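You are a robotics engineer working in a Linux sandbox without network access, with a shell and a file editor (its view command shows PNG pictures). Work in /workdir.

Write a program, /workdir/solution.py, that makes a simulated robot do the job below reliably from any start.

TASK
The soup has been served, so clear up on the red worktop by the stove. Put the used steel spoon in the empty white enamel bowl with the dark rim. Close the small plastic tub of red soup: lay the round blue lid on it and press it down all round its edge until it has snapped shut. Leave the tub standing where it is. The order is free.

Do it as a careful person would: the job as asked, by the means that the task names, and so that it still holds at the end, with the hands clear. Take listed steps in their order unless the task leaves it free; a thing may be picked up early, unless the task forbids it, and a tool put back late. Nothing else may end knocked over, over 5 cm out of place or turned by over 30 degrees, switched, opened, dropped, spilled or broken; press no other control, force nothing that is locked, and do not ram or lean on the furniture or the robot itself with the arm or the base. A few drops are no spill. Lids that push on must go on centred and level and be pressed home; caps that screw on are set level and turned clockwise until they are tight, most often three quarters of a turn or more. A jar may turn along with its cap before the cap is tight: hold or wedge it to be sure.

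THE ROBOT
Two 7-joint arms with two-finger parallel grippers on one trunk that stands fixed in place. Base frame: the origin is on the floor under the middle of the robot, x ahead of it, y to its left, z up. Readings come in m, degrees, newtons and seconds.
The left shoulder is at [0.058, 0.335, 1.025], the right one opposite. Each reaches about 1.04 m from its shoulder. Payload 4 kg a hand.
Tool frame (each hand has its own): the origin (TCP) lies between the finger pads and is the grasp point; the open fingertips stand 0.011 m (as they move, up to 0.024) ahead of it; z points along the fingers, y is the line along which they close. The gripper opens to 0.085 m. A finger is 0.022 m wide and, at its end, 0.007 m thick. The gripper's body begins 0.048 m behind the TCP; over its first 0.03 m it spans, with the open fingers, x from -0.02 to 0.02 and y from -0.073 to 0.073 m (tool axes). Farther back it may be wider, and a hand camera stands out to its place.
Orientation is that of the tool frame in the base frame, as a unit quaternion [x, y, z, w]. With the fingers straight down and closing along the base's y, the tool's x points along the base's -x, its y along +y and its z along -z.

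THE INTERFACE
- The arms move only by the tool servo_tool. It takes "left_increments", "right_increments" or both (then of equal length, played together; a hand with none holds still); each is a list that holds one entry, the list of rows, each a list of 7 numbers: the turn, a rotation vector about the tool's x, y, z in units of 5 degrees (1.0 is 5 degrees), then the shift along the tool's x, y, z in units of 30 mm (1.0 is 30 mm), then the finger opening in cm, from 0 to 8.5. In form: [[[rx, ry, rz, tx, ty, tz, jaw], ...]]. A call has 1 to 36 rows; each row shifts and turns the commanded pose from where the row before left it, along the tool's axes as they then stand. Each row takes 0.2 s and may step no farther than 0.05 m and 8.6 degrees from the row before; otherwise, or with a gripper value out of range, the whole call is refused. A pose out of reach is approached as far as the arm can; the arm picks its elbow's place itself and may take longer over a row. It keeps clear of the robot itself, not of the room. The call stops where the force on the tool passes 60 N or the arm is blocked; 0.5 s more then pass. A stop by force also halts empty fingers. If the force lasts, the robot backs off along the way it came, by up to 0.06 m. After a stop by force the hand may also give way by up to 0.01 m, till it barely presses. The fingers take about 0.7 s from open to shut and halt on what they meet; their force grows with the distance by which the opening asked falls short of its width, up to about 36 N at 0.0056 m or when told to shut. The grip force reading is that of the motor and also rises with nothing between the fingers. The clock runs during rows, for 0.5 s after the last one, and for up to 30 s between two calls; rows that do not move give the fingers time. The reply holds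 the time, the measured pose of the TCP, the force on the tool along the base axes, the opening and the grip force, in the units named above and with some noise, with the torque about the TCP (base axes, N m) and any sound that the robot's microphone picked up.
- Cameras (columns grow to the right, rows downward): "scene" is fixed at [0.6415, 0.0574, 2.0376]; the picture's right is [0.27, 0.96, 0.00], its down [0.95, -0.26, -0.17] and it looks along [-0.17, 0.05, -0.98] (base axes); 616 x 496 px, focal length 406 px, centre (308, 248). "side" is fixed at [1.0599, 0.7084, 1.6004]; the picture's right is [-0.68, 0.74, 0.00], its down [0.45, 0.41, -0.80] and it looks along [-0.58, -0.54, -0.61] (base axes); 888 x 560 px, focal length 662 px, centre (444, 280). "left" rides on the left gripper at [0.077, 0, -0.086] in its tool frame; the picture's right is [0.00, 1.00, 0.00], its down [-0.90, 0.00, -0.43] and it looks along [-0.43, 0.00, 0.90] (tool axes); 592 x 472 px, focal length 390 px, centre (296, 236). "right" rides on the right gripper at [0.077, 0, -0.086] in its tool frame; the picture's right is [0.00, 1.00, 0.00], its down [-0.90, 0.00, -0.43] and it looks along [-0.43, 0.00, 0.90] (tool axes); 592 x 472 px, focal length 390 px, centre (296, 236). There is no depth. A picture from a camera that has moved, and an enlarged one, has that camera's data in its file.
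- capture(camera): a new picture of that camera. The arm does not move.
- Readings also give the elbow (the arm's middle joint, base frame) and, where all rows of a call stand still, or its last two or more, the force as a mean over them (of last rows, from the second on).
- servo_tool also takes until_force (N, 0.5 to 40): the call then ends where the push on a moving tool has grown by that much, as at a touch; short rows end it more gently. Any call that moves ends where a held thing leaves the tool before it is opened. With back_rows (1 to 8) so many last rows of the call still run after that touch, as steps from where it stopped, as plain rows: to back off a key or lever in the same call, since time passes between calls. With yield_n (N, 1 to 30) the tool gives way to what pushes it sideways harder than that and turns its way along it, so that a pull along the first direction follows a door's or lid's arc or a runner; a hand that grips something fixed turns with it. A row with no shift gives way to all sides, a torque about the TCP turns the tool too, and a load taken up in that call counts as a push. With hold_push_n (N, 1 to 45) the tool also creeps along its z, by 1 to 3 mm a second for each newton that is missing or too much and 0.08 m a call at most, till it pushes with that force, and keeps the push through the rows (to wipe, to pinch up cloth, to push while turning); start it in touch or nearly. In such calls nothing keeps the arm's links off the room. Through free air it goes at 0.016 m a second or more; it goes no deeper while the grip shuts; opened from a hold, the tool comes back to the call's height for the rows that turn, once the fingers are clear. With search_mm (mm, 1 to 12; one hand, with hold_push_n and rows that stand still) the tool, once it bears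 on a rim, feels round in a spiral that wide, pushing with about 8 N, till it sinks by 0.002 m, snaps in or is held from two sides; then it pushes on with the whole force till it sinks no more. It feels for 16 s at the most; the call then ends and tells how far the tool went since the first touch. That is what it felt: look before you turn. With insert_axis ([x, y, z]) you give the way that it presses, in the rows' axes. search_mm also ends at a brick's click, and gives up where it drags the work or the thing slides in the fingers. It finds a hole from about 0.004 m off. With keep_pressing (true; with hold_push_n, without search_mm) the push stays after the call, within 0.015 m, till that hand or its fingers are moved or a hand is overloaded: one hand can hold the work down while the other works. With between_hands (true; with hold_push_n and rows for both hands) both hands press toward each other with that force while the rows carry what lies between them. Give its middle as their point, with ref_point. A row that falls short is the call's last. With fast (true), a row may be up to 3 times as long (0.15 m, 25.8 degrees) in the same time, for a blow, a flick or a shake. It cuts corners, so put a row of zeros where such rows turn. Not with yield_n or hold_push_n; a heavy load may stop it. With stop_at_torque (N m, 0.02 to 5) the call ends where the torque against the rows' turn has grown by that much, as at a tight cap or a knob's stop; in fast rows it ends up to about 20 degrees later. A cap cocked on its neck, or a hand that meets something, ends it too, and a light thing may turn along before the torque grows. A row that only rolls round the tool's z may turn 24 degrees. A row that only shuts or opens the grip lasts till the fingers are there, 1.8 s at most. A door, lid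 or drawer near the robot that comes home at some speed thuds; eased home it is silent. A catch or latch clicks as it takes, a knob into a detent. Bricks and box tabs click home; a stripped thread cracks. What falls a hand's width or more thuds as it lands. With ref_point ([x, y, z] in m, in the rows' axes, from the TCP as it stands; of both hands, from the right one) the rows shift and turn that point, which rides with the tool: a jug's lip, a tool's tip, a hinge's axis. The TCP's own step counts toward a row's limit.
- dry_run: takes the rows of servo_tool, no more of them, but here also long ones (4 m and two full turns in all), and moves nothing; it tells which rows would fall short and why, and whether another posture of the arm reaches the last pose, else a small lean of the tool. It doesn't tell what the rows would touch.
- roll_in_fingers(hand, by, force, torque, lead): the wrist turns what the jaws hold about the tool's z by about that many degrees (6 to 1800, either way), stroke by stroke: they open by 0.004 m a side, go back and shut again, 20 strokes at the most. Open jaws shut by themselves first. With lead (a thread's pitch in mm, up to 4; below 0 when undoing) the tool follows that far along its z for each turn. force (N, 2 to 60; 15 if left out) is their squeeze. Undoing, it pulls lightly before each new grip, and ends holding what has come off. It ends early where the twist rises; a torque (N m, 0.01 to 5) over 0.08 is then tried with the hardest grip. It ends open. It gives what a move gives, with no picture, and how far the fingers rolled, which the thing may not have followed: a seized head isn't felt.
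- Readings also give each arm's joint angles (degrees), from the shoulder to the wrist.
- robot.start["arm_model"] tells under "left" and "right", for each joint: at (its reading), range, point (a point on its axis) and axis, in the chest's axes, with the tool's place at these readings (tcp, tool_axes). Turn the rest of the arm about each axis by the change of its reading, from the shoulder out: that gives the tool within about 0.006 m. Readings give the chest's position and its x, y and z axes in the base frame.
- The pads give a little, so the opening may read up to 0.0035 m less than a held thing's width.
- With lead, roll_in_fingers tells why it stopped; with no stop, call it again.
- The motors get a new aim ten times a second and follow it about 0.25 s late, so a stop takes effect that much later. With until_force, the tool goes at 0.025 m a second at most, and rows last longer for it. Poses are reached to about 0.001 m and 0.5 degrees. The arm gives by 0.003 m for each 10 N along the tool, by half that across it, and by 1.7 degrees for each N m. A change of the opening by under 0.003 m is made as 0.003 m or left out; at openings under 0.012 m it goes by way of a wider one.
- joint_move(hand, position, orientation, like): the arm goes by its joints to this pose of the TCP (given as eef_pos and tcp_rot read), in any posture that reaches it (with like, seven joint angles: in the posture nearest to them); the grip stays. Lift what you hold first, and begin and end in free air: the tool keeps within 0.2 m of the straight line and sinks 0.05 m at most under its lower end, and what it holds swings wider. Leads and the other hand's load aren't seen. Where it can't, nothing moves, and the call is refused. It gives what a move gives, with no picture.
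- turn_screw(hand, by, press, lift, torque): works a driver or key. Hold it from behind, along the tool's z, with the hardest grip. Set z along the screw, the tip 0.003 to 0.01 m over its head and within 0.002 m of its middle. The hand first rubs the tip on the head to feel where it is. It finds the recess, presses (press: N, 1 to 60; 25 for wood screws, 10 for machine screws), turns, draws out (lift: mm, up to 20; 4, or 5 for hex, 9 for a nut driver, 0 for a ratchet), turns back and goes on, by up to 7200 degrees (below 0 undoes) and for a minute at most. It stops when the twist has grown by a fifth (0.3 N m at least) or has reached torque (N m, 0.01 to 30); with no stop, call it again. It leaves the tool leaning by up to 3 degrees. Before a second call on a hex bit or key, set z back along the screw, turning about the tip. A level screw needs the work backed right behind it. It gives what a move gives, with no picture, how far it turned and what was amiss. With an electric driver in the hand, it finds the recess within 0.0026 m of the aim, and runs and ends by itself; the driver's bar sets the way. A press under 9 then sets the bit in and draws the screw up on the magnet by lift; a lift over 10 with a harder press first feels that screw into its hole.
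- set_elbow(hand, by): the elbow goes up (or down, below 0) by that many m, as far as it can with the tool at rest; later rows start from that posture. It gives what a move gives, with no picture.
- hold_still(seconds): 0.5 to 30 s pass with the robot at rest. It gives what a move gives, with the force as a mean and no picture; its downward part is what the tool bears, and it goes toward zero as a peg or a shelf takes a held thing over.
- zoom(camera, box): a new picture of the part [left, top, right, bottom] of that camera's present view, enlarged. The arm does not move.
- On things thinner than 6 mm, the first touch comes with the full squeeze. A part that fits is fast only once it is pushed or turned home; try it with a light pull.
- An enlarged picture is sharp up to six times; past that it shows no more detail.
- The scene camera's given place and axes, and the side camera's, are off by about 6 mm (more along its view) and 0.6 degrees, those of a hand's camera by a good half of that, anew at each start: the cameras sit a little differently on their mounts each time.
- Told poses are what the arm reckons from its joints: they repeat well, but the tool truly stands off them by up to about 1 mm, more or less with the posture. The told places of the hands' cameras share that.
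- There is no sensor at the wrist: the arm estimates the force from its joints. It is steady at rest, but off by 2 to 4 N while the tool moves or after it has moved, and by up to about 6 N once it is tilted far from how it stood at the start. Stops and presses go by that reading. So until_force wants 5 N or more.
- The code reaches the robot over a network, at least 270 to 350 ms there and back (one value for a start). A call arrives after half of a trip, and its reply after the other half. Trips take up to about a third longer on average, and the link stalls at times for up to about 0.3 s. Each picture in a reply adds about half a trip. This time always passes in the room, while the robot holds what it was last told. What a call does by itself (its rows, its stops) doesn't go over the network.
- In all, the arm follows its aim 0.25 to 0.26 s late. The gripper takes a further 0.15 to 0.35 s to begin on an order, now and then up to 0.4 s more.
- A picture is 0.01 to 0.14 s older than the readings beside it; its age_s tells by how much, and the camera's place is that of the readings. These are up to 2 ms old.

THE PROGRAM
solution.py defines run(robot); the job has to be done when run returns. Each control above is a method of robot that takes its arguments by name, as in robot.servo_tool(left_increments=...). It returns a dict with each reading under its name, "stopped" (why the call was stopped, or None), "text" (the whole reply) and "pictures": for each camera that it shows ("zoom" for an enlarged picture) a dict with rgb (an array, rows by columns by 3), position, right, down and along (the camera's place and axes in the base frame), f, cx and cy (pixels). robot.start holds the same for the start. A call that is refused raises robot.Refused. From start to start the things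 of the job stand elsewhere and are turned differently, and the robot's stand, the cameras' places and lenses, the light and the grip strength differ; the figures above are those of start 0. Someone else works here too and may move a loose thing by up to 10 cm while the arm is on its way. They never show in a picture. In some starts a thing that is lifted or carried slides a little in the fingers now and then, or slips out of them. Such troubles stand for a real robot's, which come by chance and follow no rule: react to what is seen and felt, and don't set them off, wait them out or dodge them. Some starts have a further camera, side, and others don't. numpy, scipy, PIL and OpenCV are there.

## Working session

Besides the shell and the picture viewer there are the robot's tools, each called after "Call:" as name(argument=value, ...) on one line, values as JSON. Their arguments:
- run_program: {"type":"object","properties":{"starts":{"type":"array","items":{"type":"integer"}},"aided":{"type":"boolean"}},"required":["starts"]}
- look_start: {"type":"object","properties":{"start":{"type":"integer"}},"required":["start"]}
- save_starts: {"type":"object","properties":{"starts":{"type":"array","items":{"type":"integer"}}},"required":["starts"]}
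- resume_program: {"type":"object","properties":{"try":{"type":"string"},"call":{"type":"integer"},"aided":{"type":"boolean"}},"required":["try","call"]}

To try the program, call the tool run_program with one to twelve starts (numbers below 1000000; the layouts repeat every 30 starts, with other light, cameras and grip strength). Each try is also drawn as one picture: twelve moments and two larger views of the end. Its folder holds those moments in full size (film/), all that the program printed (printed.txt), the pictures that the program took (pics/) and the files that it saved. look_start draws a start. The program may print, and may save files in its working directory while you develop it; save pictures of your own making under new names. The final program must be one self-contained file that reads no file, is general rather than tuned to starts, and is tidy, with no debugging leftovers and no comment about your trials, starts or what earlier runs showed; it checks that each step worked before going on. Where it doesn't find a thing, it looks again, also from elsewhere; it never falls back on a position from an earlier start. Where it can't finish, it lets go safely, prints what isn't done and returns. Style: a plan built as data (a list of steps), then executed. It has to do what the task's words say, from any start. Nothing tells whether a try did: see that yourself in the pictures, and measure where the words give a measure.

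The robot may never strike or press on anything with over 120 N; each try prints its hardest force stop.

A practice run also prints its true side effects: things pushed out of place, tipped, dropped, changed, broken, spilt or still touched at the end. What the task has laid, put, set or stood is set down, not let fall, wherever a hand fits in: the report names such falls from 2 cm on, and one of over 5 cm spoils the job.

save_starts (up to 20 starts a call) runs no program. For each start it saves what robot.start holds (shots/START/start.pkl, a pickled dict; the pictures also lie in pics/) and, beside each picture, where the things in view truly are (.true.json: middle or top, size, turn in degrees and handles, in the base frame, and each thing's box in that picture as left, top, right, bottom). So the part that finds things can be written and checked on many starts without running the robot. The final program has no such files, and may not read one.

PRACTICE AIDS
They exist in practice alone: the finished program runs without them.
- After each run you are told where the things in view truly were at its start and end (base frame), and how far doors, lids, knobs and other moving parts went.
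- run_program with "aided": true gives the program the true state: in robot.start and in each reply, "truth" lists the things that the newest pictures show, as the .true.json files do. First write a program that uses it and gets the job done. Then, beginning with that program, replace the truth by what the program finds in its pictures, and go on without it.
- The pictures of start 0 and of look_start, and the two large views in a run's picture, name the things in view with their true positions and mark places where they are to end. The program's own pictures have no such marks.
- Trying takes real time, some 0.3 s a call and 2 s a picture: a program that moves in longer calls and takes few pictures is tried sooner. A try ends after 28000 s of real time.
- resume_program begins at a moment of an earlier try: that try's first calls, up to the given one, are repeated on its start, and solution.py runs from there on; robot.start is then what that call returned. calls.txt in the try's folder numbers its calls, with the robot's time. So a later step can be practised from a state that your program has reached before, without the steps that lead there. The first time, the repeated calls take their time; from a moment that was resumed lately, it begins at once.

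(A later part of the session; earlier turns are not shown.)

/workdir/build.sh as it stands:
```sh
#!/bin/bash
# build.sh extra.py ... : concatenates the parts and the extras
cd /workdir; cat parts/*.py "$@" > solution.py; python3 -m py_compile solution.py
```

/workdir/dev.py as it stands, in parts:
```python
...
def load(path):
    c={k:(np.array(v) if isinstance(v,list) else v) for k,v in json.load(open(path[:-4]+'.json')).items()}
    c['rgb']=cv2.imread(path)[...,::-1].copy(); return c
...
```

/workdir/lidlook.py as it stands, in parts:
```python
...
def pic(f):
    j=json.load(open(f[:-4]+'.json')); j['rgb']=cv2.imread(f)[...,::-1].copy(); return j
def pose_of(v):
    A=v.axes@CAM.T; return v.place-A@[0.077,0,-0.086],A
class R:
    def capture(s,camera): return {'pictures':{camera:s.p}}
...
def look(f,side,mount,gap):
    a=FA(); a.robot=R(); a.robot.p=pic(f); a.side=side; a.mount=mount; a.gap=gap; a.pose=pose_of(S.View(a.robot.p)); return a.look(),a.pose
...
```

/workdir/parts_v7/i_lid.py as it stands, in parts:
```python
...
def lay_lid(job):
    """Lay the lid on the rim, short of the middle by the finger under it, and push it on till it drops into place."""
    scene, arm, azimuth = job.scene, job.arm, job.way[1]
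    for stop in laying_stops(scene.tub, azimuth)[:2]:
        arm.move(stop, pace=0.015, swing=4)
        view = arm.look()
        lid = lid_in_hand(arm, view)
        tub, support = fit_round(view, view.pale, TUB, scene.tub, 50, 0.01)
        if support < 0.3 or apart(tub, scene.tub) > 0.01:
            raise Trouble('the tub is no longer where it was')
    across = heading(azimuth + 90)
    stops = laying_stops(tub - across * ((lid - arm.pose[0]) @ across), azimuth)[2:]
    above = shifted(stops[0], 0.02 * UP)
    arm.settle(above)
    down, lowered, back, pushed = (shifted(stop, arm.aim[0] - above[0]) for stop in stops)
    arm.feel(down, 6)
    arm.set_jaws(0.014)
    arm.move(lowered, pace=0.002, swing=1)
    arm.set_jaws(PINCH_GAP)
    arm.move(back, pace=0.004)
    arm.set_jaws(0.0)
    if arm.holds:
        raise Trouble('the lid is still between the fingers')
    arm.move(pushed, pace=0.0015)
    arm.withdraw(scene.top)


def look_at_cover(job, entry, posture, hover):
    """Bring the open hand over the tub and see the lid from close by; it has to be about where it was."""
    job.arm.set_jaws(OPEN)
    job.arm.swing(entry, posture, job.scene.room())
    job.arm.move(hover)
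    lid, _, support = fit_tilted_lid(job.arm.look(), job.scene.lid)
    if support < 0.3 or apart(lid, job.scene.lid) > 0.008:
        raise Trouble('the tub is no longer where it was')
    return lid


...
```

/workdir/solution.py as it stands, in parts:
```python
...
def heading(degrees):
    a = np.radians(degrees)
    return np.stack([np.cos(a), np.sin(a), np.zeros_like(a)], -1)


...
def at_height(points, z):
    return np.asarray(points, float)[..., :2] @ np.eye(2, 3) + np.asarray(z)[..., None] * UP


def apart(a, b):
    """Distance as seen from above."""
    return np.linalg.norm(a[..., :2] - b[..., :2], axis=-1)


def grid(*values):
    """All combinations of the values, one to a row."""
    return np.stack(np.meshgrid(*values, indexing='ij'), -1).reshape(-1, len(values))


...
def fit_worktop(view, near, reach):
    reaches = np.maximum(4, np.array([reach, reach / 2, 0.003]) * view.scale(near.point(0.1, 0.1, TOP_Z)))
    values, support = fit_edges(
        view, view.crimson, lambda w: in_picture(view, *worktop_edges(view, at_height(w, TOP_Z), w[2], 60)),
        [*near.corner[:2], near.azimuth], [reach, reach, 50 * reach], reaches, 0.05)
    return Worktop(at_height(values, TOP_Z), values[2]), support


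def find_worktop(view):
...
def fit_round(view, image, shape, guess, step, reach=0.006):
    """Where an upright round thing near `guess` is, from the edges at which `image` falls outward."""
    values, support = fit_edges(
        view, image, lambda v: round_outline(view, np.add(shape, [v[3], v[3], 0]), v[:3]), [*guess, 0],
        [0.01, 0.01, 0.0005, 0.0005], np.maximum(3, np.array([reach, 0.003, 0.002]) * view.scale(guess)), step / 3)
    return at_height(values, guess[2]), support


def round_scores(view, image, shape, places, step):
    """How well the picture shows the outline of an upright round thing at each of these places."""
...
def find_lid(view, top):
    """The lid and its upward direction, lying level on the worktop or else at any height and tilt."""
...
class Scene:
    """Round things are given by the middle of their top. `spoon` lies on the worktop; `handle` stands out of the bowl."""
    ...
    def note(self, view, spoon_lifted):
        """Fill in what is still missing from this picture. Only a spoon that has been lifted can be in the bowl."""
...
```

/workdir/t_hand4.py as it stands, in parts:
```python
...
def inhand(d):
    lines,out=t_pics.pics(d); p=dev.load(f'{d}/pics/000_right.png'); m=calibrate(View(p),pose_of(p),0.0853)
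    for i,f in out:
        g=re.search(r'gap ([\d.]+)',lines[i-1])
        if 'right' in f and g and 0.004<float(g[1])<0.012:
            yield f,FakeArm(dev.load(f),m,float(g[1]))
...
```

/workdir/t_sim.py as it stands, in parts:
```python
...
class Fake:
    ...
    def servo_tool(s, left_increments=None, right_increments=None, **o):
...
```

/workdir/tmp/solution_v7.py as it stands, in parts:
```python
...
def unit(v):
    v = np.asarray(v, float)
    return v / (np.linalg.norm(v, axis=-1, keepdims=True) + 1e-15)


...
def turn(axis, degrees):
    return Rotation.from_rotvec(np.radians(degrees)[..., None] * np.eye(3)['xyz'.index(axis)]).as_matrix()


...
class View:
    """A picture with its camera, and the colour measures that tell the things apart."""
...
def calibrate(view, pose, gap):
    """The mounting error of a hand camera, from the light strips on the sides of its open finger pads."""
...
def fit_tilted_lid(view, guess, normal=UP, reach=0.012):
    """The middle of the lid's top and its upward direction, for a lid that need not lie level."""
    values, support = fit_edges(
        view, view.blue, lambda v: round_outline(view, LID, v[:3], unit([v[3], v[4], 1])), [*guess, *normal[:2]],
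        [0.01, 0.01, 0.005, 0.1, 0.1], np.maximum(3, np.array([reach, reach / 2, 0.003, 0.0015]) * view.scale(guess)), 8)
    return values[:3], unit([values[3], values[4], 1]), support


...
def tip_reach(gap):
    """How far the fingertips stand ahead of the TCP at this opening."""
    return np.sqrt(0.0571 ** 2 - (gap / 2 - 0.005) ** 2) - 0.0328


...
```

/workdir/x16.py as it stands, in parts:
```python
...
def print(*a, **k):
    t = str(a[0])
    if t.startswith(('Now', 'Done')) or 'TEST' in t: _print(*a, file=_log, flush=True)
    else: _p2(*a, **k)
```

```bash
cd /workdir && cat > inhand.py <<'E'
import sys
runs=sys.argv[1:]
sys.argv=[sys.argv[0],'tmp/solution_v7.py']
exec(open('lidlook.py').read())
from multiprocessing import Pool
def cases(d):
    v=S.View(pic(f'{d}/pics/000_right.png')); mount=S.calibrate(v,pose_of(v),0.0853)
    out=[]
    for f in sorted(glob.glob(d+'/pics/*_right.png'))[1:]:
        j=json.load(open(f[:-4]+'.json')); j['rgb']=np.zeros((8,8,3)); p,A=pose_of(S.View(j))
        if abs(A[2,2])>0.1 or abs(A[2,1])<0.9 or p[2]<1.006: continue
        view,(p,A)=look(f,'right',mount,0.009)
        best=None
        for dz in(0,-0.01,0.008):
            edge=p+A@[0,S.LID_H/2,S.tip_reach(0)-S.PINCH_DEPTH+dz]
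            for axes in A@S.turn('x',np.arange(0,37,4)):
                fit=S.fit_tilted_lid(view,edge+S.LID_R*axes[:,2],axes[:,1],0.004)
                if best is None or fit[2]>best[2]: best=fit
            if best[2]>0.8: break
        lid,n,sup=best
        way=S.unit(A[:,2]-n*(A[:,2]@n)); near=(lid-S.LID_R*way-p)@A
        out.append((os.path.basename(f)[:3],round((S.tip_reach(0)-near[2])*1000,1),round(near[0]*1000,1),int(np.degrees(np.arccos(n[2]))),round(sup,2)))
    return d,out
if __name__=='__main__':
    ds=sum((sorted(glob.glob(f'runs/{r}_start*')) for r in runs),[])
    with Pool(2) as p: res=p.map(cases,ds)
    import pickle; pickle.dump(res,open('tmp/inhand.pkl','wb'))
    allr=np.array([o[1:] for d,out in res for o in out]); print(len(res),'tries',len(allr),'looks; depth pct',np.percentile(allr[:,0],[0,2,10,50,90,98,100]))
    md=np.median(allr[:,0])
    for d,out in res:
        if any(abs(o[1]-md)>3.5 or abs(o[2])>4 or o[3]>8 for o in out) or '1071' in d: print(d[5:],' '.join(f'[{o[0]} d{o[1]} x{o[2]} t{o[3]} s{o[4]}]' for o in out))
E
time python3 inhand.py 060 062 063 064 071 073 074 075 076
```

```text
102 tries 314 looks; depth pct [-0.6    3.652 14.8   17.2   20.8   24.996 26.5  ]
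060_start203 [157 d16.9 x2.2 t3 s0.84] [159 d22.2 x2.2 t2 s0.9] [161 d22.1 x2.3 t2 s0.88]
060_start208 [096 d13.0 x-0.2 t24 s0.93] [122 d11.9 x-0.4 t2 s0.76] [124 d19.6 x0.5 t2 s0.8] [127 d19.8 x-0.1 t6 s0.78]
060_start210 [115 d13.5 x0.2 t2 s0.75] [118 d15.4 x0.5 t1 s0.89] [120 d15.5 x0.5 t1 s0.89]
060_start212 [097 d14.8 x1.2 t20 s0.88] [123 d17.9 x1.4 t3 s0.82] [125 d0.5 x-1.1 t3 s0.8] [128 d17.5 x1.0 t2 s0.9]
060_start216 [089 d14.9 x0.4 t17 s0.94] [116 d15.6 x0.9 t4 s0.93] [118 d21.1 x1.0 t2 s0.85] [121 d21.2 x1.0 t2 s0.85]
062_start218 [097 d7.0 x0.5 t3 s0.8] [100 d18.5 x1.2 t1 s0.94] [102 d18.2 x1.2 t1 s0.89]
062_start219 [096 d14.2 x0.3 t22 s0.95] [123 d17.3 x0.4 t2 s0.84] [125 d18.8 x0.4 t9 s0.8] [128 d18.8 x0.1 t8 s0.8]
062_start221 [096 d3.5 x-0.8 t3 s0.83] [099 d19.4 x1.5 t1 s0.86] [101 d19.3 x1.6 t1 s0.85]
062_start222 [094 d20.6 x0.8 t4 s0.71] [097 d19.1 x0.1 t2 s0.84] [099 d21.6 x1.2 t2 s0.84]
062_start224 [097 d9.4 x1.0 t32 s0.98] [123 d17.5 x1.6 t3 s0.85] [125 d17.8 x1.6 t1 s0.86] [128 d17.6 x1.5 t1 s0.86]
062_start226 [098 d17.5 x2.1 t3 s0.91] [100 d26.0 x1.5 t2 s0.93] [102 d25.8 x1.5 t2 s0.9]
063_start233 [118 d24.7 x0.7 t2 s0.71] [121 d15.9 x-0.2 t1 s0.88] [123 d15.6 x-0.5 t1 s0.87]
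063_start235 [096 d25.8 x3.6 t2 s0.81] [098 d17.4 x2.9 t0 s0.93] [100 d17.2 x2.8 t1 s0.91]
063_start237 [096 d6.6 x-1.3 t4 s0.8] [099 d16.3 x0.1 t1 s0.94] [101 d16.2 x-0.1 t2 s0.89]
063_start238 [136 d15.4 x1.4 t3 s0.81] [138 d15.8 x1.3 t1 s0.88] [140 d9.7 x0.9 t1 s0.76]
063_start239 [099 d16.3 x2.6 t3 s0.88] [102 d20.6 x2.4 t2 s0.9] [104 d21.9 x2.1 t5 s0.91]
063_start240 [115 d15.5 x0.5 t13 s0.8] [141 d17.3 x0.5 t3 s0.85] [143 d17.7 x0.8 t2 s0.85] [145 d17.8 x1.1 t1 s0.88]
064_start1020 [137 d14.4 x-0.5 t22 s0.93] [164 d9.3 x-2.4 t5 s0.71] [166 d25.1 x-0.8 t3 s0.75] [168 d26.5 x1.0 t7 s0.69]
064_start1021 [097 d3.8 x-0.8 t3 s0.8] [100 d16.9 x0.6 t0 s0.88] [102 d16.8 x0.6 t0 s0.88]
064_start1022 [097 d14.9 x2.4 t21 s0.81]
064_start1023 [095 d20.3 x2.9 t4 s0.85] [098 d22.0 x2.6 t7 s0.79] [100 d22.2 x3.5 t5 s0.76]
064_start1025 [121 d20.3 x0.8 t5 s0.81] [124 d20.6 x1.7 t6 s0.69] [126 d22.4 x1.7 t6 s0.76]
064_start1028 [113 d9.8 x0.0 t2 s0.73] [115 d17.5 x1.0 t0 s0.9] [117 d17.2 x0.8 t0 s0.87]
064_start1030 [112 d15.1 x0.4 t21 s0.9] [138 d21.2 x0.7 t17 s0.89] [164 d17.4 x0.8 t20 s0.9] [188 d18.5 x0.3 t4 s0.86] [191 d18.4 x0.3 t2 s0.89] [193 d18.5 x0.5 t1 s0.88]
071_start1032 [095 d25.4 x1.6 t2 s0.84] [098 d18.0 x0.4 t2 s0.91] [100 d18.0 x0.4 t2 s0.9]
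071_start1033 [112 d10.3 x1.6 t9 s0.76] [114 d16.7 x2.4 t7 s0.84] [116 d16.8 x2.3 t6 s0.79]
071_start1035 [095 d17.9 x-0.2 t3 s0.85] [098 d22.1 x0.1 t2 s0.86] [100 d22.0 x0.1 t2 s0.85]
071_start1039 [144 d9.7 x0.3 t30 s0.96] [170 d14.9 x-0.1 t3 s0.86] [172 d19.8 x0.3 t2 s0.85] [174 d19.7 x0.3 t2 s0.85]
071_start1040 [097 d5.5 x-2.5 t3 s0.8] [100 d17.4 x-0.9 t1 s0.91] [102 d17.0 x-0.9 t1 s0.91]
071_start1041 [137 d17.6 x2.0 t3 s0.93] [139 d18.9 x2.1 t1 s0.94] [141 d2.6 x0.1 t2 s0.78]
073_start1046 [098 d17.0 x0.4 t3 s0.89] [101 d21.7 x0.5 t7 s0.8] [103 d21.3 x0.4 t6 s0.78]
073_start1049 [097 d7.6 x1.3 t3 s0.75] [100 d18.1 x2.2 t4 s0.8] [102 d17.5 x1.7 t3 s0.74]
073_start1053 [113 d21.5 x1.2 t3 s0.76] [115 d24.5 x1.5 t2 s0.88] [117 d24.3 x1.0 t3 s0.85]
073_start1054 [097 d7.5 x0.9 t3 s0.8] [099 d16.9 x1.8 t1 s0.93] [102 d16.6 x1.8 t1 s0.84]
074_start1060 [097 d17.6 x2.5 t19 s0.85] [124 d16.4 x1.8 t2 s0.88] [126 d20.8 x2.1 t2 s0.88] [129 d20.8 x2.1 t2 s0.86]
074_start1063 [111 d21.6 x2.1 t3 s0.8] [113 d22.7 x2.3 t2 s0.85] [115 d22.7 x2.2 t2 s0.91]
074_start1065 [094 d26.5 x2.9 t3 s0.81] [097 d16.9 x1.6 t2 s0.9] [099 d16.9 x1.6 t2 s0.88]
075_start1069 [119 d13.4 x0.6 t2 s0.68] [121 d5.5 x-1.3 t3 s0.8] [123 d18.2 x1.0 t3 s0.7]
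075_start1070 [112 d3.6 x-0.4 t2 s0.76] [115 d15.4 x0.6 t0 s0.96] [117 d15.6 x0.5 t0 s0.89]
075_start1071 [096 d5.7 x-0.4 t3 s0.79]
075_start1073 [156 d21.5 x1.6 t4 s0.83] [158 d22.2 x1.4 t2 s0.88] [160 d22.2 x1.5 t2 s0.86]
076_start1078 [096 d2.6 x-2.0 t8 s0.7] [099 d20.3 x1.3 t5 s0.83] [101 d20.3 x0.2 t10 s0.79]
076_start1079 [095 d16.4 x0.7 t9 s0.8] [098 d17.4 x0.9 t10 s0.76] [100 d16.9 x0.7 t9 s0.75]
076_start1082 [114 d-0.6 x-1.2 t5 s0.8] [116 d18.7 x1.0 t2 s0.91] [118 d19.0 x1.8 t2 s0.88]
076_start1084 [096 d2.2 x-0.9 t3 s0.81] [099 d17.3 x0.7 t1 s0.88] [101 d17.2 x0.7 t1 s0.94]
real	0m53.728s
user	1m40.267s
sys	0m1.820s
```

```bash
cd /workdir && ls runs/077_start1071/film runs/077_start1071/pics | tr '\n' ' '; python3 - <<'E'
import cv2, glob, numpy as np, os
fs=sorted(glob.glob('runs/077_start1071/film/*.png'))[-2:]+sorted(glob.glob('runs/077_start1071/pics/*.png'))[-4:]
ims=[]
for f in fs:
    im=cv2.resize(cv2.imread(f),(530,424)); cv2.putText(im,os.path.basename(f),(5,20),0,0.7,(0,255,255),2); ims.append(im)
while len(ims)%3: ims.append(0*ims[0])
cv2.imwrite('tmp/p.png',np.vstack([np.hstack(ims[i:i+3]) for i in range(0,len(ims),3)]))
E
```

```text
runs/077_start1071/film: 00_0s.png 01_17s.png 02_30s.png 03_48s.png 04_64s.png 05_75s.png 06_89s.png 07_103s.png 08_114s.png 09_136s.png 10_153s.png 11_170s.png  runs/077_start1071/pics: 099_right.json 099_right.png 
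```

View /workdir/tmp/p.png

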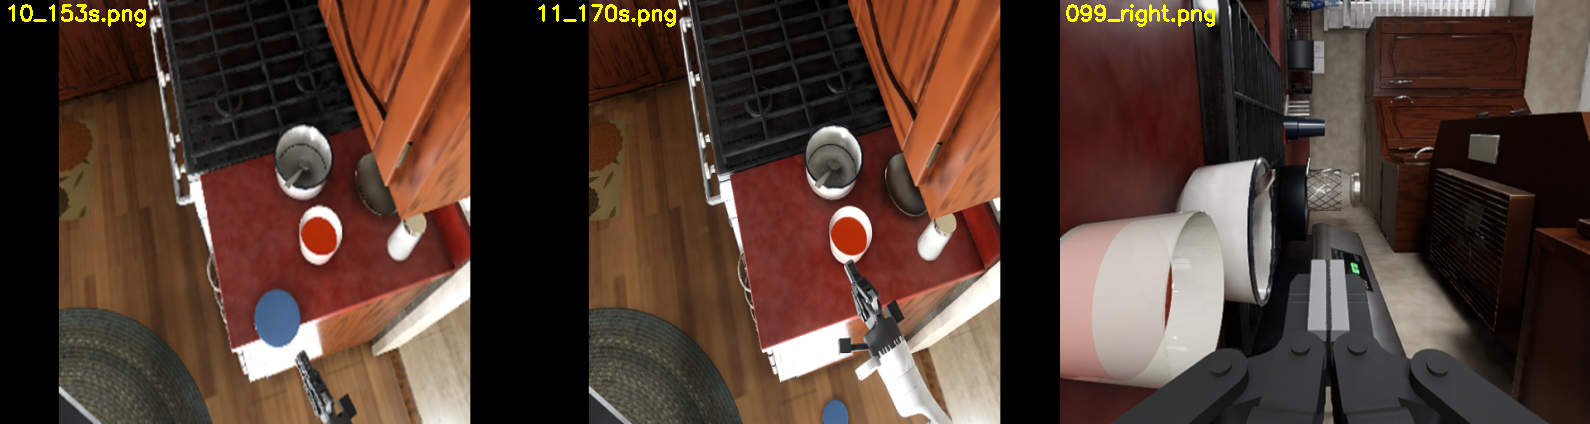

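```bash
cd /workdir && cat runs/075_start1071/pics/096_right.json && cat runs/077_start1071/pics/099_right.json && cat > x17.py <<'E'

def run(robot):
    def show(r):
        if 'time' in r:
            print(r['time'], r['right_eef_pos'], 'gap', r['right_finger_gap'], 'G', r['right_grip_force'], 'F', r['right_force'], [l for l in r['text'].split('\n') if l.startswith(('heard', 'stopped'))])
        for t in r.get('truth', []):
            if 'lid' in t['name']: print('   ', t['name'], t['centre'], t.get('tilt'))
    r = robot.start
    show(r)
    A = Rotation.from_quat(r['right_tcp_rot']).as_matrix()
    step = (np.array([0.6616, -0.1877, 1.06]) - r['right_eef_pos']) @ A / 8
    for _ in range(4):
        show(robot.servo_tool(right_increments=[[[0, 0, 0, *(step / 0.03), 0]] * 2]))
        show(robot.capture(camera='scene'))
E
./build.sh x17.py
```

```text
{"position": [0.4653, -0.1811, 1.0606], "right": [0.0029, 0.0018, 1.0], "down": [0.5633, -0.8263, -0.0001], "along": [0.8263, 0.5633, -0.0035], "f": 389.6, "cx": 296.0, "cy": 236.0, "age_s": 0.048}{"position": [0.5494, -0.2173, 1.058], "right": [-0.0086, -0.0225, 0.9997], "down": [0.5199, -0.8542, -0.0148], "along": [0.8542, 0.5196, 0.019], "f": 389.6, "cx": 296.0, "cy": 236.0, "age_s": 0.034}
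```

Call:
resume_program(try="075_start1071", call=72, aided=true)

```text
start 1071: the program ran to its end; ended at 174 s after 8 calls; force stops 0; side effects: none; picture: runs/078_start1071/film.png
truly, at the start (base frame, m): spoon middle [0.725, 0.058, 0.914], turned 8.0 degrees; enamel bowl middle [0.896, -0.026, 0.953], turned -135.0 degrees; soup tub middle [0.769, -0.141, 0.945], turned -127.0 degrees; soup tub lid middle [0.624, -0.086, 0.915], turned -135.0 degrees
truly, at the end (base frame, m): spoon middle [0.866, -0.026, 0.965], turned -1.0 degrees; enamel bowl middle [0.896, -0.026, 0.953], turned -135.0 degrees; soup tub middle [0.769, -0.141, 0.945], turned -127.0 degrees; soup tub lid middle [0.645, -0.094, 0.915], turned -111.0 degrees; shaker cap middle [0.868, -0.337, 1.04], turned -135.0 degrees; sugar shaker middle [0.868, -0.337, 0.977], turned -135.0 degrees; stove-side top drawer middle [0.761, -0.05, 0.768], slid to 0.0 (shut 0.0, open 0.41); spoon rest middle [0.974, -0.231, 0.922], turned -135.0 degrees
truly, parts that move: front right burner knob turns from 0 (shut) to 170 (open) degrees: 0 at the start, 0 to 0 on the way, 0 at the end; stove-side top drawer slides from 0 (shut) to 410 (open) mm: 0 at the start, 0 to 0 on the way, 0 at the end; back right burner knob turns from 0 (shut) to 170 (open) degrees: 0 at the start, 0 to 0 on the way, 0 at the end; stove-side second drawer slides from 0 (shut) to 410 (open) mm: 0 at the start, 0 to 0 on the way, 0 at the end; end wall cabinet door turns from 0 (shut) to 95 (open) degrees: 0 at the start, 0 to 0 on the way, 0 at the end
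166.8 [0.5756, -0.1457, 1.0602] gap 0.0095 G 39.1 F [3.1, 1.8, 0.8] []
    soup tub lid [0.608, -0.088, 1.057] 3
168.1 [0.5972, -0.1564, 1.0593] gap 0.0095 G 38.9 F [1.3, 0.8, 2.7] []
    soup tub lid [0.63, -0.098, 1.056] 3
    soup tub lid [0.63, -0.098, 1.056] 3
169.7 [0.6185, -0.1667, 1.0597] gap 0.0095 G 38.9 F [2.9, 0.3, 1.9] []
    soup tub lid [0.651, -0.109, 1.057] 3
    soup tub lid [0.651, -0.109, 1.057] 3
171.6 [0.6401, -0.1769, 1.0597] gap 0.0 G 29.2 F [1.8, 1.7, 1.4] ['stopped in row 2 (right hand): the held thing left the tool; the commanded pose is now the measured one']
    soup tub lid [0.652, -0.09, 0.96] 41
    soup tub lid [0.646, -0.093, 0.924] 8
173.3 [0.6616, -0.1867, 1.0591] gap 0.0 G 29.3 F [2.9, 1.8, 1.0] []
    soup tub lid [0.645, -0.094, 0.915] 0
    soup tub lid [0.645, -0.094, 0.915] 0
```

```bash
cd /workdir && ./build.sh && md5sum solution.py runs/076_start1085/solution.py && python3 - <<'E'
import cv2, glob, numpy as np, os
ims=[]
for d in sorted(glob.glob('runs/07[56]_start*')):
    f=sorted(glob.glob(d+'/pics/*_left.png'))[-1]
    im=cv2.imread(f)[10:230,130:480]; im=cv2.resize(im,(320,200),interpolation=cv2.INTER_AREA)
    cv2.putText(im,d.split('start')[1],(5,192),0,0.6,(0,255,255),2); ims.append(im)
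while len(ims)%5: ims.append(0*ims[0])
cv2.imwrite('tmp/last.png',np.vstack([np.hstack(ims[i:i+5]) for i in range(0,len(ims),5)]))
a=sorted(glob.glob('runs/076_start1080/pics/*_left.png'))[1:5]
fs=sorted(glob.glob('runs/076_start1082/pics/*.png')); b=fs[-7:-3]
ims=[]
for f in a+b:
    im=cv2.resize(cv2.imread(f),(400,320)); cv2.putText(im,f.split('start')[1].replace('/pics/',' '),(5,20),0,0.7,(0,255,255),2); ims.append(im)
cv2.imwrite('tmp/p.png',np.vstack([np.hstack(ims[:4]),np.hstack(ims[4:])]))
E
cat runs/07[456]_start*/printed.txt | grep "did not work" | sort | uniq -c
```

```text
16365c86cd89e6f243509a3f4eb84d78  solution.py
16365c86cd89e6f243509a3f4eb84d78  runs/076_start1085/solution.py
      2 That did not work: the fingers missed the spoon.
      1 That did not work: the lid has slipped in the fingers.
     19 That did not work: the lid or the tub is not to be seen.
      1 That did not work: the right hand stopped: stopped in row 7 (right hand): the held thing left the tool; the commanded pose is now the measured one.
      9 That did not work: the spoon is no longer where it was.
      1 That did not work: the tub is no longer where it was.
```

View /workdir/tmp/last.png

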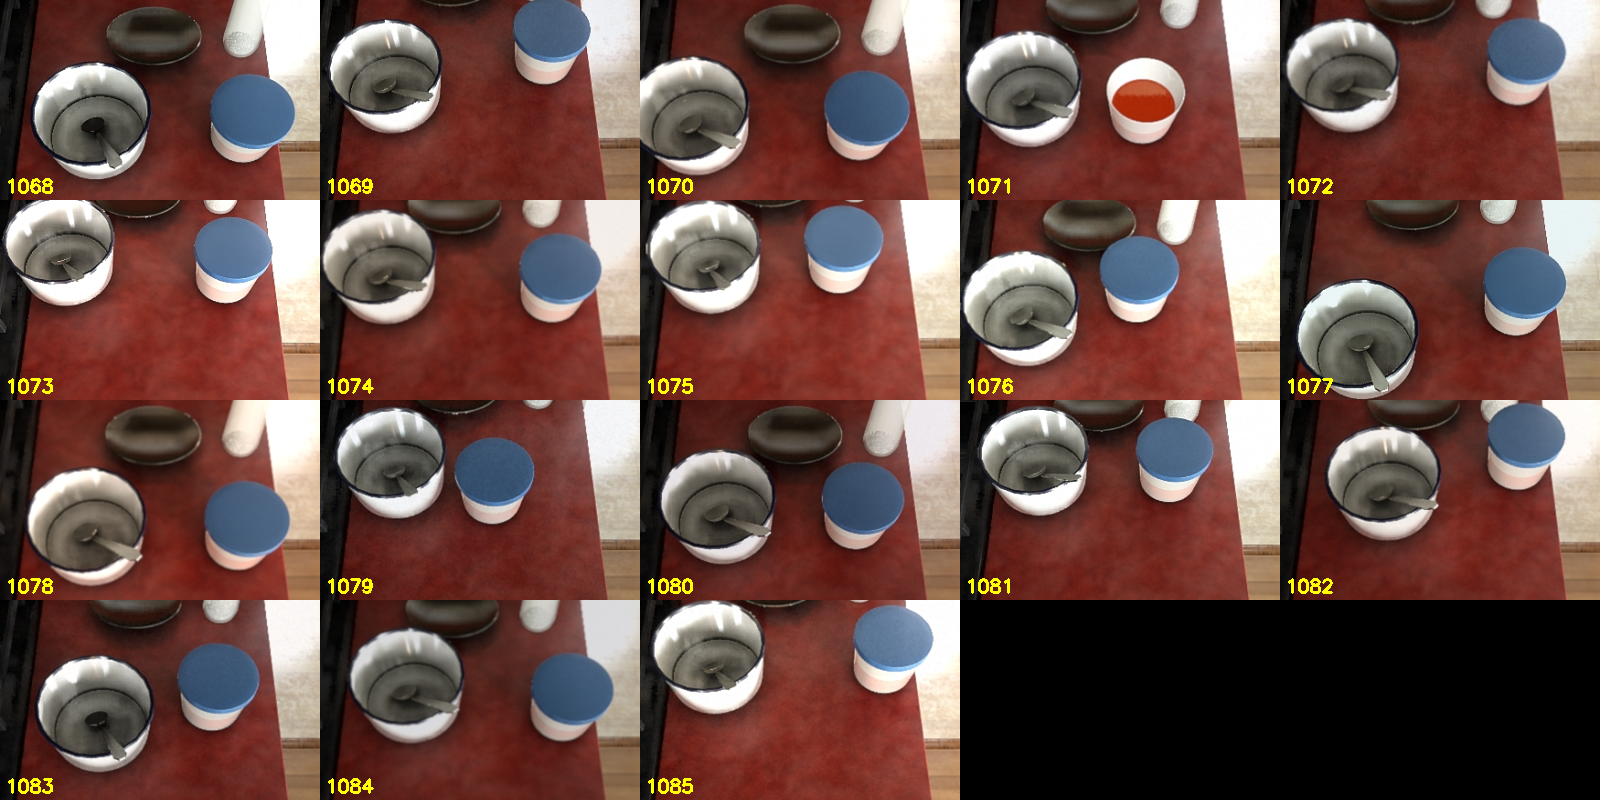

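View /workdir/tmp/p.png

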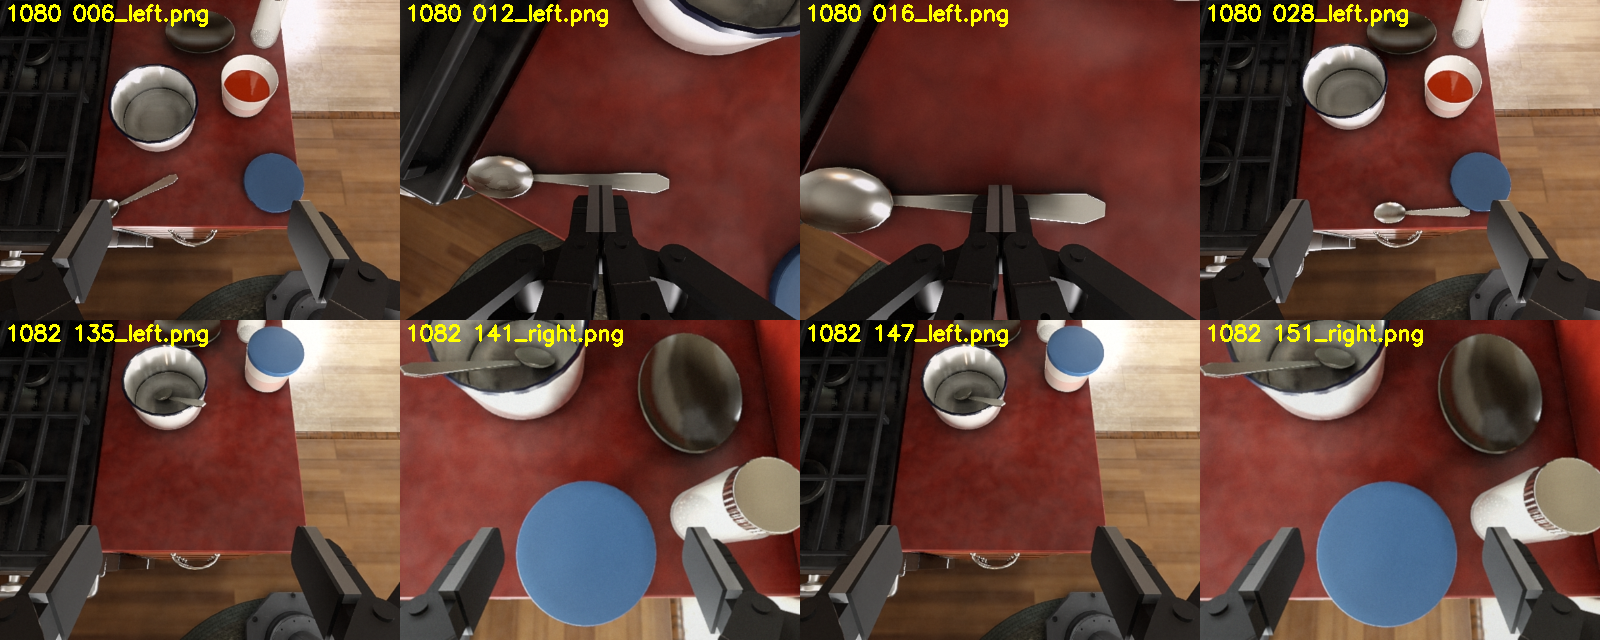

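```bash
cd /workdir && cat > cover.py <<'E'
import sys
runs=sys.argv[1:]
sys.argv=[sys.argv[0],'solution.py']
exec(open('lidlook.py').read())
from multiprocessing import Pool
def cases(d):
    mounts={}
    for s in('left','right'):
        v=S.View(pic(f'{d}/pics/000_{s}.png')); mounts[s]=S.calibrate(v,pose_of(v),0.0853)
    top=None
    for c in('scene','side'):
        if top is None and os.path.exists(f'{d}/pics/000_{c}.png'): top=S.find_worktop(S.View(pic(f'{d}/pics/000_{c}.png')))
    fs=sorted(f for f in glob.glob(d+'/pics/*.png') if f.endswith(('left.png','right.png')) and '/000_' not in f)
    out=[]
    for a,b in zip(fs,fs[1:]):
        if a.endswith('left.png') and b.endswith('right.png'):
            va,_=look(a,'left',mounts['left'],0.0853)
            if va.place[2]<1.38: continue
            t,sup=S.fit_worktop(va,top,0.03)
            lid,up=S.find_lid(va,t)
            if lid is None or lid[2]<0.96: continue
            vb,pose=look(b,'right',mounts['right'],0.0853)
            if S.apart(pose[0],lid)>0.15: continue
            l2,n2,sup=S.fit_tilted_lid(vb,lid)
            out.append((b[5:],float(sup),float(S.apart(l2,lid)*1000),np.round((l2-lid)*1000,1).tolist(),round(lid[2],4),round(l2[2],4),round(float(np.degrees(np.arccos(up[2]))),1)))
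    return out
if __name__=='__main__':
    ds=sum((sorted(glob.glob(f'runs/{r}_start*')) for r in runs),[])
    with Pool(2) as p: res=sum(p.map(cases,ds),[])
    A=np.array([r[1:3] for r in res]); print(len(res),'looks; support',np.percentile(A[:,0],[0,5,50]).round(2),'apart mm',np.percentile(A[:,1],[50,90,98,100]).round(1))
    for r in sorted(res,key=lambda r:-r[2])[:14]: print(r[0],round(r[1],2),round(r[2],1),*r[3:])
E
time python3 cover.py 060 062 063 064 071 073 074 075 076; grep -l "the tub is no longer" runs/*/printed.txt
```

```text
154 looks; support [0.78 0.98 1.  ] apart mm [2.  4.2 6.3 7.8]
076_start1082/pics/141_right.png 1.0 7.8 [-3.1, 7.2, 7.7] 0.9795 0.9872 5.2
076_start1082/pics/151_right.png 1.0 7.1 [-2.7, 6.6, 7.1] 0.98 0.9871 5.2
073_start1052/pics/141_right.png 1.0 6.9 [-3.5, 5.9, 5.4] 0.9815 0.9869 4.6
076_start1082/pics/169_right.png 0.94 6.3 [-2.3, 5.9, 6.2] 0.9788 0.985 0.5
073_start1052/pics/158_right.png 0.94 6.3 [-3.1, 5.4, 5.2] 0.9796 0.9848 0.2
071_start1039/pics/196_right.png 1.0 6.0 [-3.4, 4.9, 7.7] 0.9803 0.988 5.4
060_start212/pics/151_right.png 1.0 5.0 [-2.2, 4.5, 6.1] 0.979 0.985 0.7
071_start1042/pics/125_right.png 1.0 5.0 [-5.0, 0.1, 2.0] 0.9821 0.9841 0.9
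060_start212/pics/168_right.png 1.0 5.0 [-2.3, 4.4, 4.3] 0.9786 0.9829 0.6
075_start1073/pics/182_right.png 1.0 4.9 [-4.9, 0.6, 5.5] 0.9811 0.9866 4.7
075_start1073/pics/199_right.png 1.0 4.7 [-4.7, 0.2, 1.0] 0.9802 0.9812 0.7
064_start1024/pics/139_right.png 1.0 4.5 [-0.8, 4.5, 2.2] 0.9849 0.9871 4.6
074_start1056/pics/123_right.png 1.0 4.5 [-3.0, 3.3, 1.7] 0.9831 0.9847 0.6
064_start1025/pics/149_right.png 1.0 4.4 [-0.9, 4.3, 3.9] 0.981 0.9849 1.3
runs/034_start3/printed.txt
runs/037_start21/printed.txt
runs/076_start1082/printed.txt
real	1m15.818s
user	2m19.817s
sys	0m7.997s
```

```bash
cd /workdir && sed -n 962,976p solution.py && sed -n 1078,1106p solution.py && sed -n 399,450p solution.py && cat > margins.py <<'E'
import sys
runs=sys.argv[1:]
sys.argv=[sys.argv[0],'solution.py']
exec(open('lidlook.py').read())
from multiprocessing import Pool
def cases(d):
    mounts={}
    for s in('left','right'):
        v=S.View(pic(f'{d}/pics/000_{s}.png')); mounts[s]=S.calibrate(v,pose_of(v),0.0853)
    top=None
    for c in('scene','side'):
        if top is None and os.path.exists(f'{d}/pics/000_{c}.png'): top=S.find_worktop(S.View(pic(f'{d}/pics/000_{c}.png')))
    fs=sorted(f for f in glob.glob(d+'/pics/*.png') if f.endswith(('left.png','right.png')) and '/000_' not in f)
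    out=[]; sc=None; rng=np.random.default_rng(1)
    for f in fs:
        side='left' if f.endswith('left.png') else 'right'
        j=json.load(open(f[:-4]+'.json')); j['rgb']=np.zeros((8,8,3)); p,A=pose_of(S.View(j))
        if side=='left' and j['position'][2]>1.38:
            v,_=look(f,side,mounts[side],0.0853); top,sup=S.fit_worktop(v,top,0.03); sc=S.Scene(top); sc.note(v,True)
            if sc.covered: out.append(('centred',f,sc.lid_up[2],S.apart(sc.lid,sc.tub)*1000))
            continue
        if sc is None or not sc.complete: continue
        if side=='right' and not sc.covered and abs(A[2,2])<0.1 and p[2]>1.006 and abs(S.apart(p,sc.tub)-0.08)<0.015:
            v,_=look(f,side,mounts[side],0.009); t,sup=S.fit_round(v,v.pale,S.TUB,sc.tub,50,0.01); out.append(('tub',f,sup,S.apart(t,sc.tub)*1000))
        elif side=='left' and 1.02<p[2]<1.2 and S.apart(p,sc.bowl)<0.13 and abs(A[2,0])<0.2:
            v,_=look(f,side,mounts[side],0.002); t,sup=S.fit_round(v,np.log(v.pale+15),S.BOWL,sc.bowl,0.7); out.append(('bowl',f,sup,S.apart(t,sc.bowl)*1000))
        elif side=='right' and sc.covered and S.apart(p,sc.lid)<0.15 and p[2]<1.2:
            v,_=look(f,side,mounts[side],0.0853); l,_,_=S.fit_tilted_lid(v,sc.lid)
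            for off in(0.008,0.010,0.012,0.015,0.02,0.03,0.05):
                g=l+off*S.heading(np.array(rng.uniform(0,360)))-0.008*S.UP*(off<0.016); l2,_,sup=S.fit_tilted_lid(v,g)
                out.append((f'cover{off}',f,sup,S.apart(l2,l)*1000,S.apart(l2,g)*1000))
    return out
if __name__=='__main__':
    ds=sum((sorted(glob.glob(f'runs/{r}_start*')) for r in runs),[])
    with Pool(2) as p: res=sum(p.map(cases,ds),[])
    import pickle; pickle.dump(res,open('tmp/margins.pkl','wb'))
    for k in('tub','bowl'):
        A=np.array([r[2:4] for r in res if r[0]==k]); print(k,len(A),'support',np.percentile(A[:,0],[0,5,50]).round(2),'apart',np.percentile(A[:,1],[50,90,98,100]).round(1))
    for k in sorted({r[0] for r in res if r[0].startswith('cover')}):
        A=np.array([r[2:5] for r in res if r[0]==k]); right=A[:,1]<1.5
        for s,lim in((0.3,8),(0.6,15)):
            ok=(A[:,0]>=s)&(A[:,2]<=lim); print(k,len(A),f'support>={s}, <={lim}mm: accepted right',(ok&right).sum(),'accepted wrong',(ok&~right).sum(),'worst',A[ok,1].max().round(1) if ok.any() else '-',end=' | ')
        print()
    last={}
    for r in res:
        if r[0]=='centred': last[r[1].split('/')[1]]=r
    A=np.array([[np.degrees(np.arccos(r[2])),r[3]] for r in last.values()]); print('shut lid in the overview: tilt',np.percentile(A[:,0],[50,90,100]).round(1),'offset',np.percentile(A[:,1],[50,90,100]).round(1))
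E
time python3 margins.py 062 063 071 073 074 075 076
```

```text
def look_at_spoon(job):
    """The spoon as seen from close by. Unless the bowl, the tub or the fingers hide it, it has to be where it was."""
    known, view = job.scene.spoon, job.arm.look()
    view.hide_round(job.scene.bowl, BOWL_R + 0.004, BOWL_FOOT_R, BOWL_Z - TOP_Z)
    if job.scene.tub is not None:
        view.hide_round(job.scene.tub, *TUB)
    if view.shows(spoon_outline(view, known.centre, known.azimuth)[0]).mean() < 0.35:
        return known
    spoon, support = fit_spoon(view, known)
    if support < 0.2 or apart(spoon.centre, known.centre) > 0.015 or abs(wrap(spoon.azimuth - known.azimuth)) > 5:
        raise Trouble('the spoon is no longer where it was')
    job.scene.spoon = spoon
    return spoon


def slide_spoon(job):
    """Slide the spoon by its handle's edges or, where it lies too far off or too tight for that, by pressing on it."""
    way = plan_slide(job, pinched=True) or plan_slide(job, pinched=False)
    if not way:
        raise Trouble('neither arm can slide the spoon')
    side, posture, (entry, hover), (along, axes, pinched), (shift, twist, lead) = way
    arm, planned = job.take(side), job.scene.spoon
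    arm.set_jaws(EDGE_GAP if pinched else 0.0)
    arm.swing(entry, posture, job.scene.room())
    arm.move(hover)
    spoon = look_at_spoon(job)
    askew = spoon.azimuth - planned.azimuth
    hold = fingertip_pose(spoon.point(along) + (0 if pinched else HANDLE_THICK) * UP, turn('z', askew) @ axes)
    arm.move(shifted(hold, 0.025 * UP), pace=0.015)
    arm.settle(shifted(hold, 0.012 * UP))
    look_at_spoon(job)
    height = touch_down(arm, hold, 0.003 if pinched else 0.007)
    arm.set_jaws(0.0)
    if pinched and abs(arm.gap - handle_width(along)) > 0.003:
        arm.set_jaws(EDGE_GAP)
        raise Trouble('the fingers missed the spoon')
    hold = at_height(hold[0], height + (0.001 if pinched else -0.007)), hold[1]
    path = sliding_stops(hold, spoon, shift + planned.centre - spoon.centre, twist - askew, lead)
    arm.move(hold, *path, pace=0.008, swing=5)
    arm.set_jaws(EDGE_GAP if pinched else 0.0)
    arm.move(shifted(arm.aim, 0.025 * UP), pace=0.008)
    arm.withdraw(job.scene.top)


def fit_spoon(view, near):
    """Blur is fitted too: else a tapering handle that looks a little thick would seem shifted along itself."""
    values, support = fit_edges(
        view, -view.warm, lambda s: spoon_outline(view, s[:2], *s[2:]), [*near.centre[:2], near.azimuth, 0],
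        [0.005, 0.005, 4, 0.001], np.maximum(3, np.array([0.008, 0.004, 0.002]) * view.scale(near.centre)), 0.05)
    return Spoon(at_height(values, TOP_Z), values[2]), support


def find_spoon(view, top):
    """The spoon lying on the worktop: a grey shape with red on both sides all along."""
    pace, border = 0.0015, 0.13
    u, v = np.meshgrid(np.arange(-border, TOP_DEPTH, pace), np.arange(-border, TOP_WIDTH + border, pace))
    pixels = view.pixels(top.point(u, v, TOP_Z + 0.003))
    red = np.where(view.shows(pixels), sample(cv2.GaussianBlur(view.warm, (0, 0), 0.6), pixels), np.float32(0.1))
    surround = cv2.blur(red, (21, 21))
    trough = (red == cv2.erode(red, np.ones((1, 3), np.uint8))) | (red == cv2.erode(red, np.ones((3, 1), np.uint8)))
    on_top = (np.minimum(u, v) > -0.02) & (u < TOP_DEPTH - 0.11) & (v < TOP_WIDTH + 0.02)
    rows, columns = np.nonzero(trough & on_top & (surround > 0.13) & (red < surround - 0.06))
    if not len(rows):
        return None

    def redness(azimuth, share, beyond):
        shape = turned(turn('z', azimuth), SPOON_SIDE * [1, share, 1] + [0, beyond, 0])
        steps = np.round(shape / pace).astype(int)
        return red[rows[:, None] + steps[:, 1], columns[:, None] + steps[:, 0]]

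    found = []
    for azimuth in range(0, 360, 4):
        inside = sum(redness(azimuth, share, 0) for share in (-0.5, 0, 0.5)) / 3
        beside = np.minimum(redness(azimuth, 1, 0.006), redness(azimuth, -1, -0.006))
        scores = np.clip((beside - inside) / 0.2, -0.3, 1).mean(1)
        found.append((scores.max(), rows[scores.argmax()], columns[scores.argmax()], azimuth))
    score, row, column, azimuth = max(found)
    spoon, support = fit_spoon(view, Spoon(top.point(u[row, column], v[row, column], TOP_Z), azimuth + top.azimuth))
    return spoon if score > 0.6 and support > 0.25 else None


def find_handle(view, bowl):
    """The end of the handle of a spoon that leans in the bowl: a strip unlike both its sides, running out over the rim."""
    crossing, skew, slope = grid(np.arange(0, 360, 2), np.arange(-30, 31, 6), (35, 42)).T
    beyond = np.linspace(-0.06, 0.036, 25)
    way = turned(turn('z', crossing + skew) @ turn('y', -slope), [1, 0, 0])
    middle = (bowl + 0.002 * UP + BOWL_R * heading(crossing))[:, None] + beyond[:, None] * way[:, None]
    aside = (handle_width(-0.047 - beyond) / 2 + 0.003)[:, None] * heading(crossing + skew + 90)[:, None]
    image = cv2.GaussianBlur(np.log(view.pale + 15), (0, 0), 0.6)
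    pixels = [view.pixels(middle + side * aside) for side in (-1, 0, 1)]
    left, strip, right = (sample(image, p) for p in pixels)
    unlike = np.maximum(strip - np.maximum(left, right), np.minimum(left, right) - strip)
    unlike = np.clip(unlike / 0.2, -0.5, 1) * view.shows(pixels[0]) * view.shows(pixels[2])
    scores = unlike.mean(1)
    return middle[scores.argmax(), -1] if scores.max() > 0.55 else None

tub 150 support [0.62 0.69 0.79] apart [3.1 5.3 7.2 7.7]
bowl 79 support [0.74 0.83 0.92] apart [2.1 3.7 5.6 5.8]
cover0.008 119 support>=0.3, <=8mm: accepted right 67 accepted wrong 2 worst 1.8 | cover0.008 119 support>=0.6, <=15mm: accepted right 117 accepted wrong 2 worst 1.8 | 
cover0.01 119 support>=0.3, <=8mm: accepted right 0 accepted wrong 0 worst - | cover0.01 119 support>=0.6, <=15mm: accepted right 119 accepted wrong 0 worst 1.4 | 
cover0.012 119 support>=0.3, <=8mm: accepted right 0 accepted wrong 0 worst - | cover0.012 119 support>=0.6, <=15mm: accepted right 118 accepted wrong 1 worst 2.0 | 
cover0.015 119 support>=0.3, <=8mm: accepted right 0 accepted wrong 0 worst - | cover0.015 119 support>=0.6, <=15mm: accepted right 83 accepted wrong 1 worst 2.0 | 
cover0.02 119 support>=0.3, <=8mm: accepted right 0 accepted wrong 0 worst - | cover0.02 119 support>=0.6, <=15mm: accepted right 0 accepted wrong 0 worst - | 
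cover0.03 119 support>=0.3, <=8mm: accepted right 0 accepted wrong 0 worst - | cover0.03 119 support>=0.6, <=15mm: accepted right 0 accepted wrong 0 worst - | 
cover0.05 119 support>=0.3, <=8mm: accepted right 0 accepted wrong 0 worst - | cover0.05 119 support>=0.6, <=15mm: accepted right 0 accepted wrong 0 worst - | 
shut lid in the overview: tilt [1.2 1.7 2.1] offset [2.4 4.7 6.5]
real	4m29.985s
user	8m1.086s
sys	0m30.011s
```

```bash
cd /workdir && cat > margins2.py <<'E'
import sys, pickle
sys.argv=[sys.argv[0],'solution.py']
exec(open('lidlook.py').read())
from multiprocessing import Pool
res=pickle.load(open('tmp/margins.pkl','rb'))
T=[r for r in res if r[0]=='tub']
def case(r):
    f=r[1]; d=f.split('/pics')[0]; mounts={}
    for s in('left','right'):
        v=S.View(pic(f'{d}/pics/000_{s}.png')); mounts[s]=S.calibrate(v,pose_of(v),0.0853)
    v,(p,A)=look(f,'right',mounts['right'],0.009)
    g=S.at_height(p+0.09*A[:,2],S.TUB_Z); pl=g+S.grid(*[np.arange(-0.016,0.0161,0.002)]*2,[0])
    t,sup=S.fit_round(v,v.pale,S.TUB,pl[S.round_scores(v,v.pale,S.TUB,pl,50).argmax()],50,0.01)
    if sup<0.6: return []
    out=[]; rng=np.random.default_rng(abs(hash(f))%1000)
    for off in(0.008,0.010,0.012,0.014,0.02,0.03,0.05):
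        for _ in range(3):
            g=t+off*S.heading(np.array(rng.uniform(0,360))); t2,s2=S.fit_round(v,v.pale,S.TUB,g,50,0.01)
            out.append((off,s2,S.apart(t2,t)*1000,S.apart(t2,g)*1000))
    return out
if __name__=='__main__':
    for r in sorted(T,key=lambda r:-r[3])[:6]: print(r[1],round(r[2],2),round(r[3],1))
    with Pool(2) as p: A=np.array(sum(p.map(case,T),[]))
    for off in np.unique(A[:,0]):
        B=A[A[:,0]==off]; right=B[:,2]<3
        for s,lim in((0.3,10),(0.5,15)):
            ok=(B[:,1]>=s)&(B[:,3]<=lim); print(off,len(B),f'>={s},<={lim}: right',(ok&right).sum(),'wrong',(ok&~right).sum(),'worst',B[ok,2].max().round(1) if ok.any() else '-',end=' | ')
        print()
E
time python3 margins2.py
```

```text
runs/075_start1072/pics/102_right.png 0.78 7.7
runs/075_start1073/pics/160_right.png 0.65 7.4
runs/074_start1062/pics/114_right.png 0.76 7.3
runs/074_start1062/pics/112_right.png 0.69 7.2
runs/071_start1033/pics/116_right.png 0.77 7.1
runs/071_start1042/pics/102_right.png 0.79 6.9
0.008 447 >=0.3,<=10: right 447 wrong 0 worst 0.2 | 0.008 447 >=0.5,<=15: right 447 wrong 0 worst 0.2 | 
0.01 447 >=0.3,<=10: right 336 wrong 0 worst 2.2 | 0.01 447 >=0.5,<=15: right 447 wrong 0 worst 2.2 | 
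0.012 447 >=0.3,<=10: right 0 wrong 0 worst - | 0.012 447 >=0.5,<=15: right 442 wrong 2 worst 3.8 | 
0.014 447 >=0.3,<=10: right 0 wrong 0 worst - | 0.014 447 >=0.5,<=15: right 424 wrong 2 worst 3.7 | 
0.02 447 >=0.3,<=10: right 0 wrong 0 worst - | 0.02 447 >=0.5,<=15: right 0 wrong 1 worst 5.9 | 
0.03 447 >=0.3,<=10: right 0 wrong 0 worst - | 0.03 447 >=0.5,<=15: right 0 wrong 0 worst - | 
0.05 447 >=0.3,<=10: right 0 wrong 0 worst - | 0.05 447 >=0.5,<=15: right 0 wrong 0 worst - | 
real	0m40.981s
user	1m17.438s
sys	0m3.387s
```

```bash
cd /workdir && sed -i 's/if support < 0.3 or apart(tub, scene.tub) > 0.01:/if support < 0.45 or apart(tub, scene.tub) > 0.014:/; s/if support < 0.3 or apart(lid, job.scene.lid) > 0.008:/if support < 0.6 or apart(lid, job.scene.lid) > 0.015:/' parts/i_lid.py && ./build.sh && diff tmp/solution_v7.py solution.py; md5sum solution.py; cp solution.py tmp/solution_v8.py; cp -r parts parts_v8
```

```text
1315c1315
<         if support < 0.3 or apart(tub, scene.tub) > 0.01:
---
>         if support < 0.45 or apart(tub, scene.tub) > 0.014:
1340c1340
<     if support < 0.3 or apart(lid, job.scene.lid) > 0.008:
---
>     if support < 0.6 or apart(lid, job.scene.lid) > 0.015:
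1aa0473ba0d9f1e3cb1316d19b39a66b  solution.py
```

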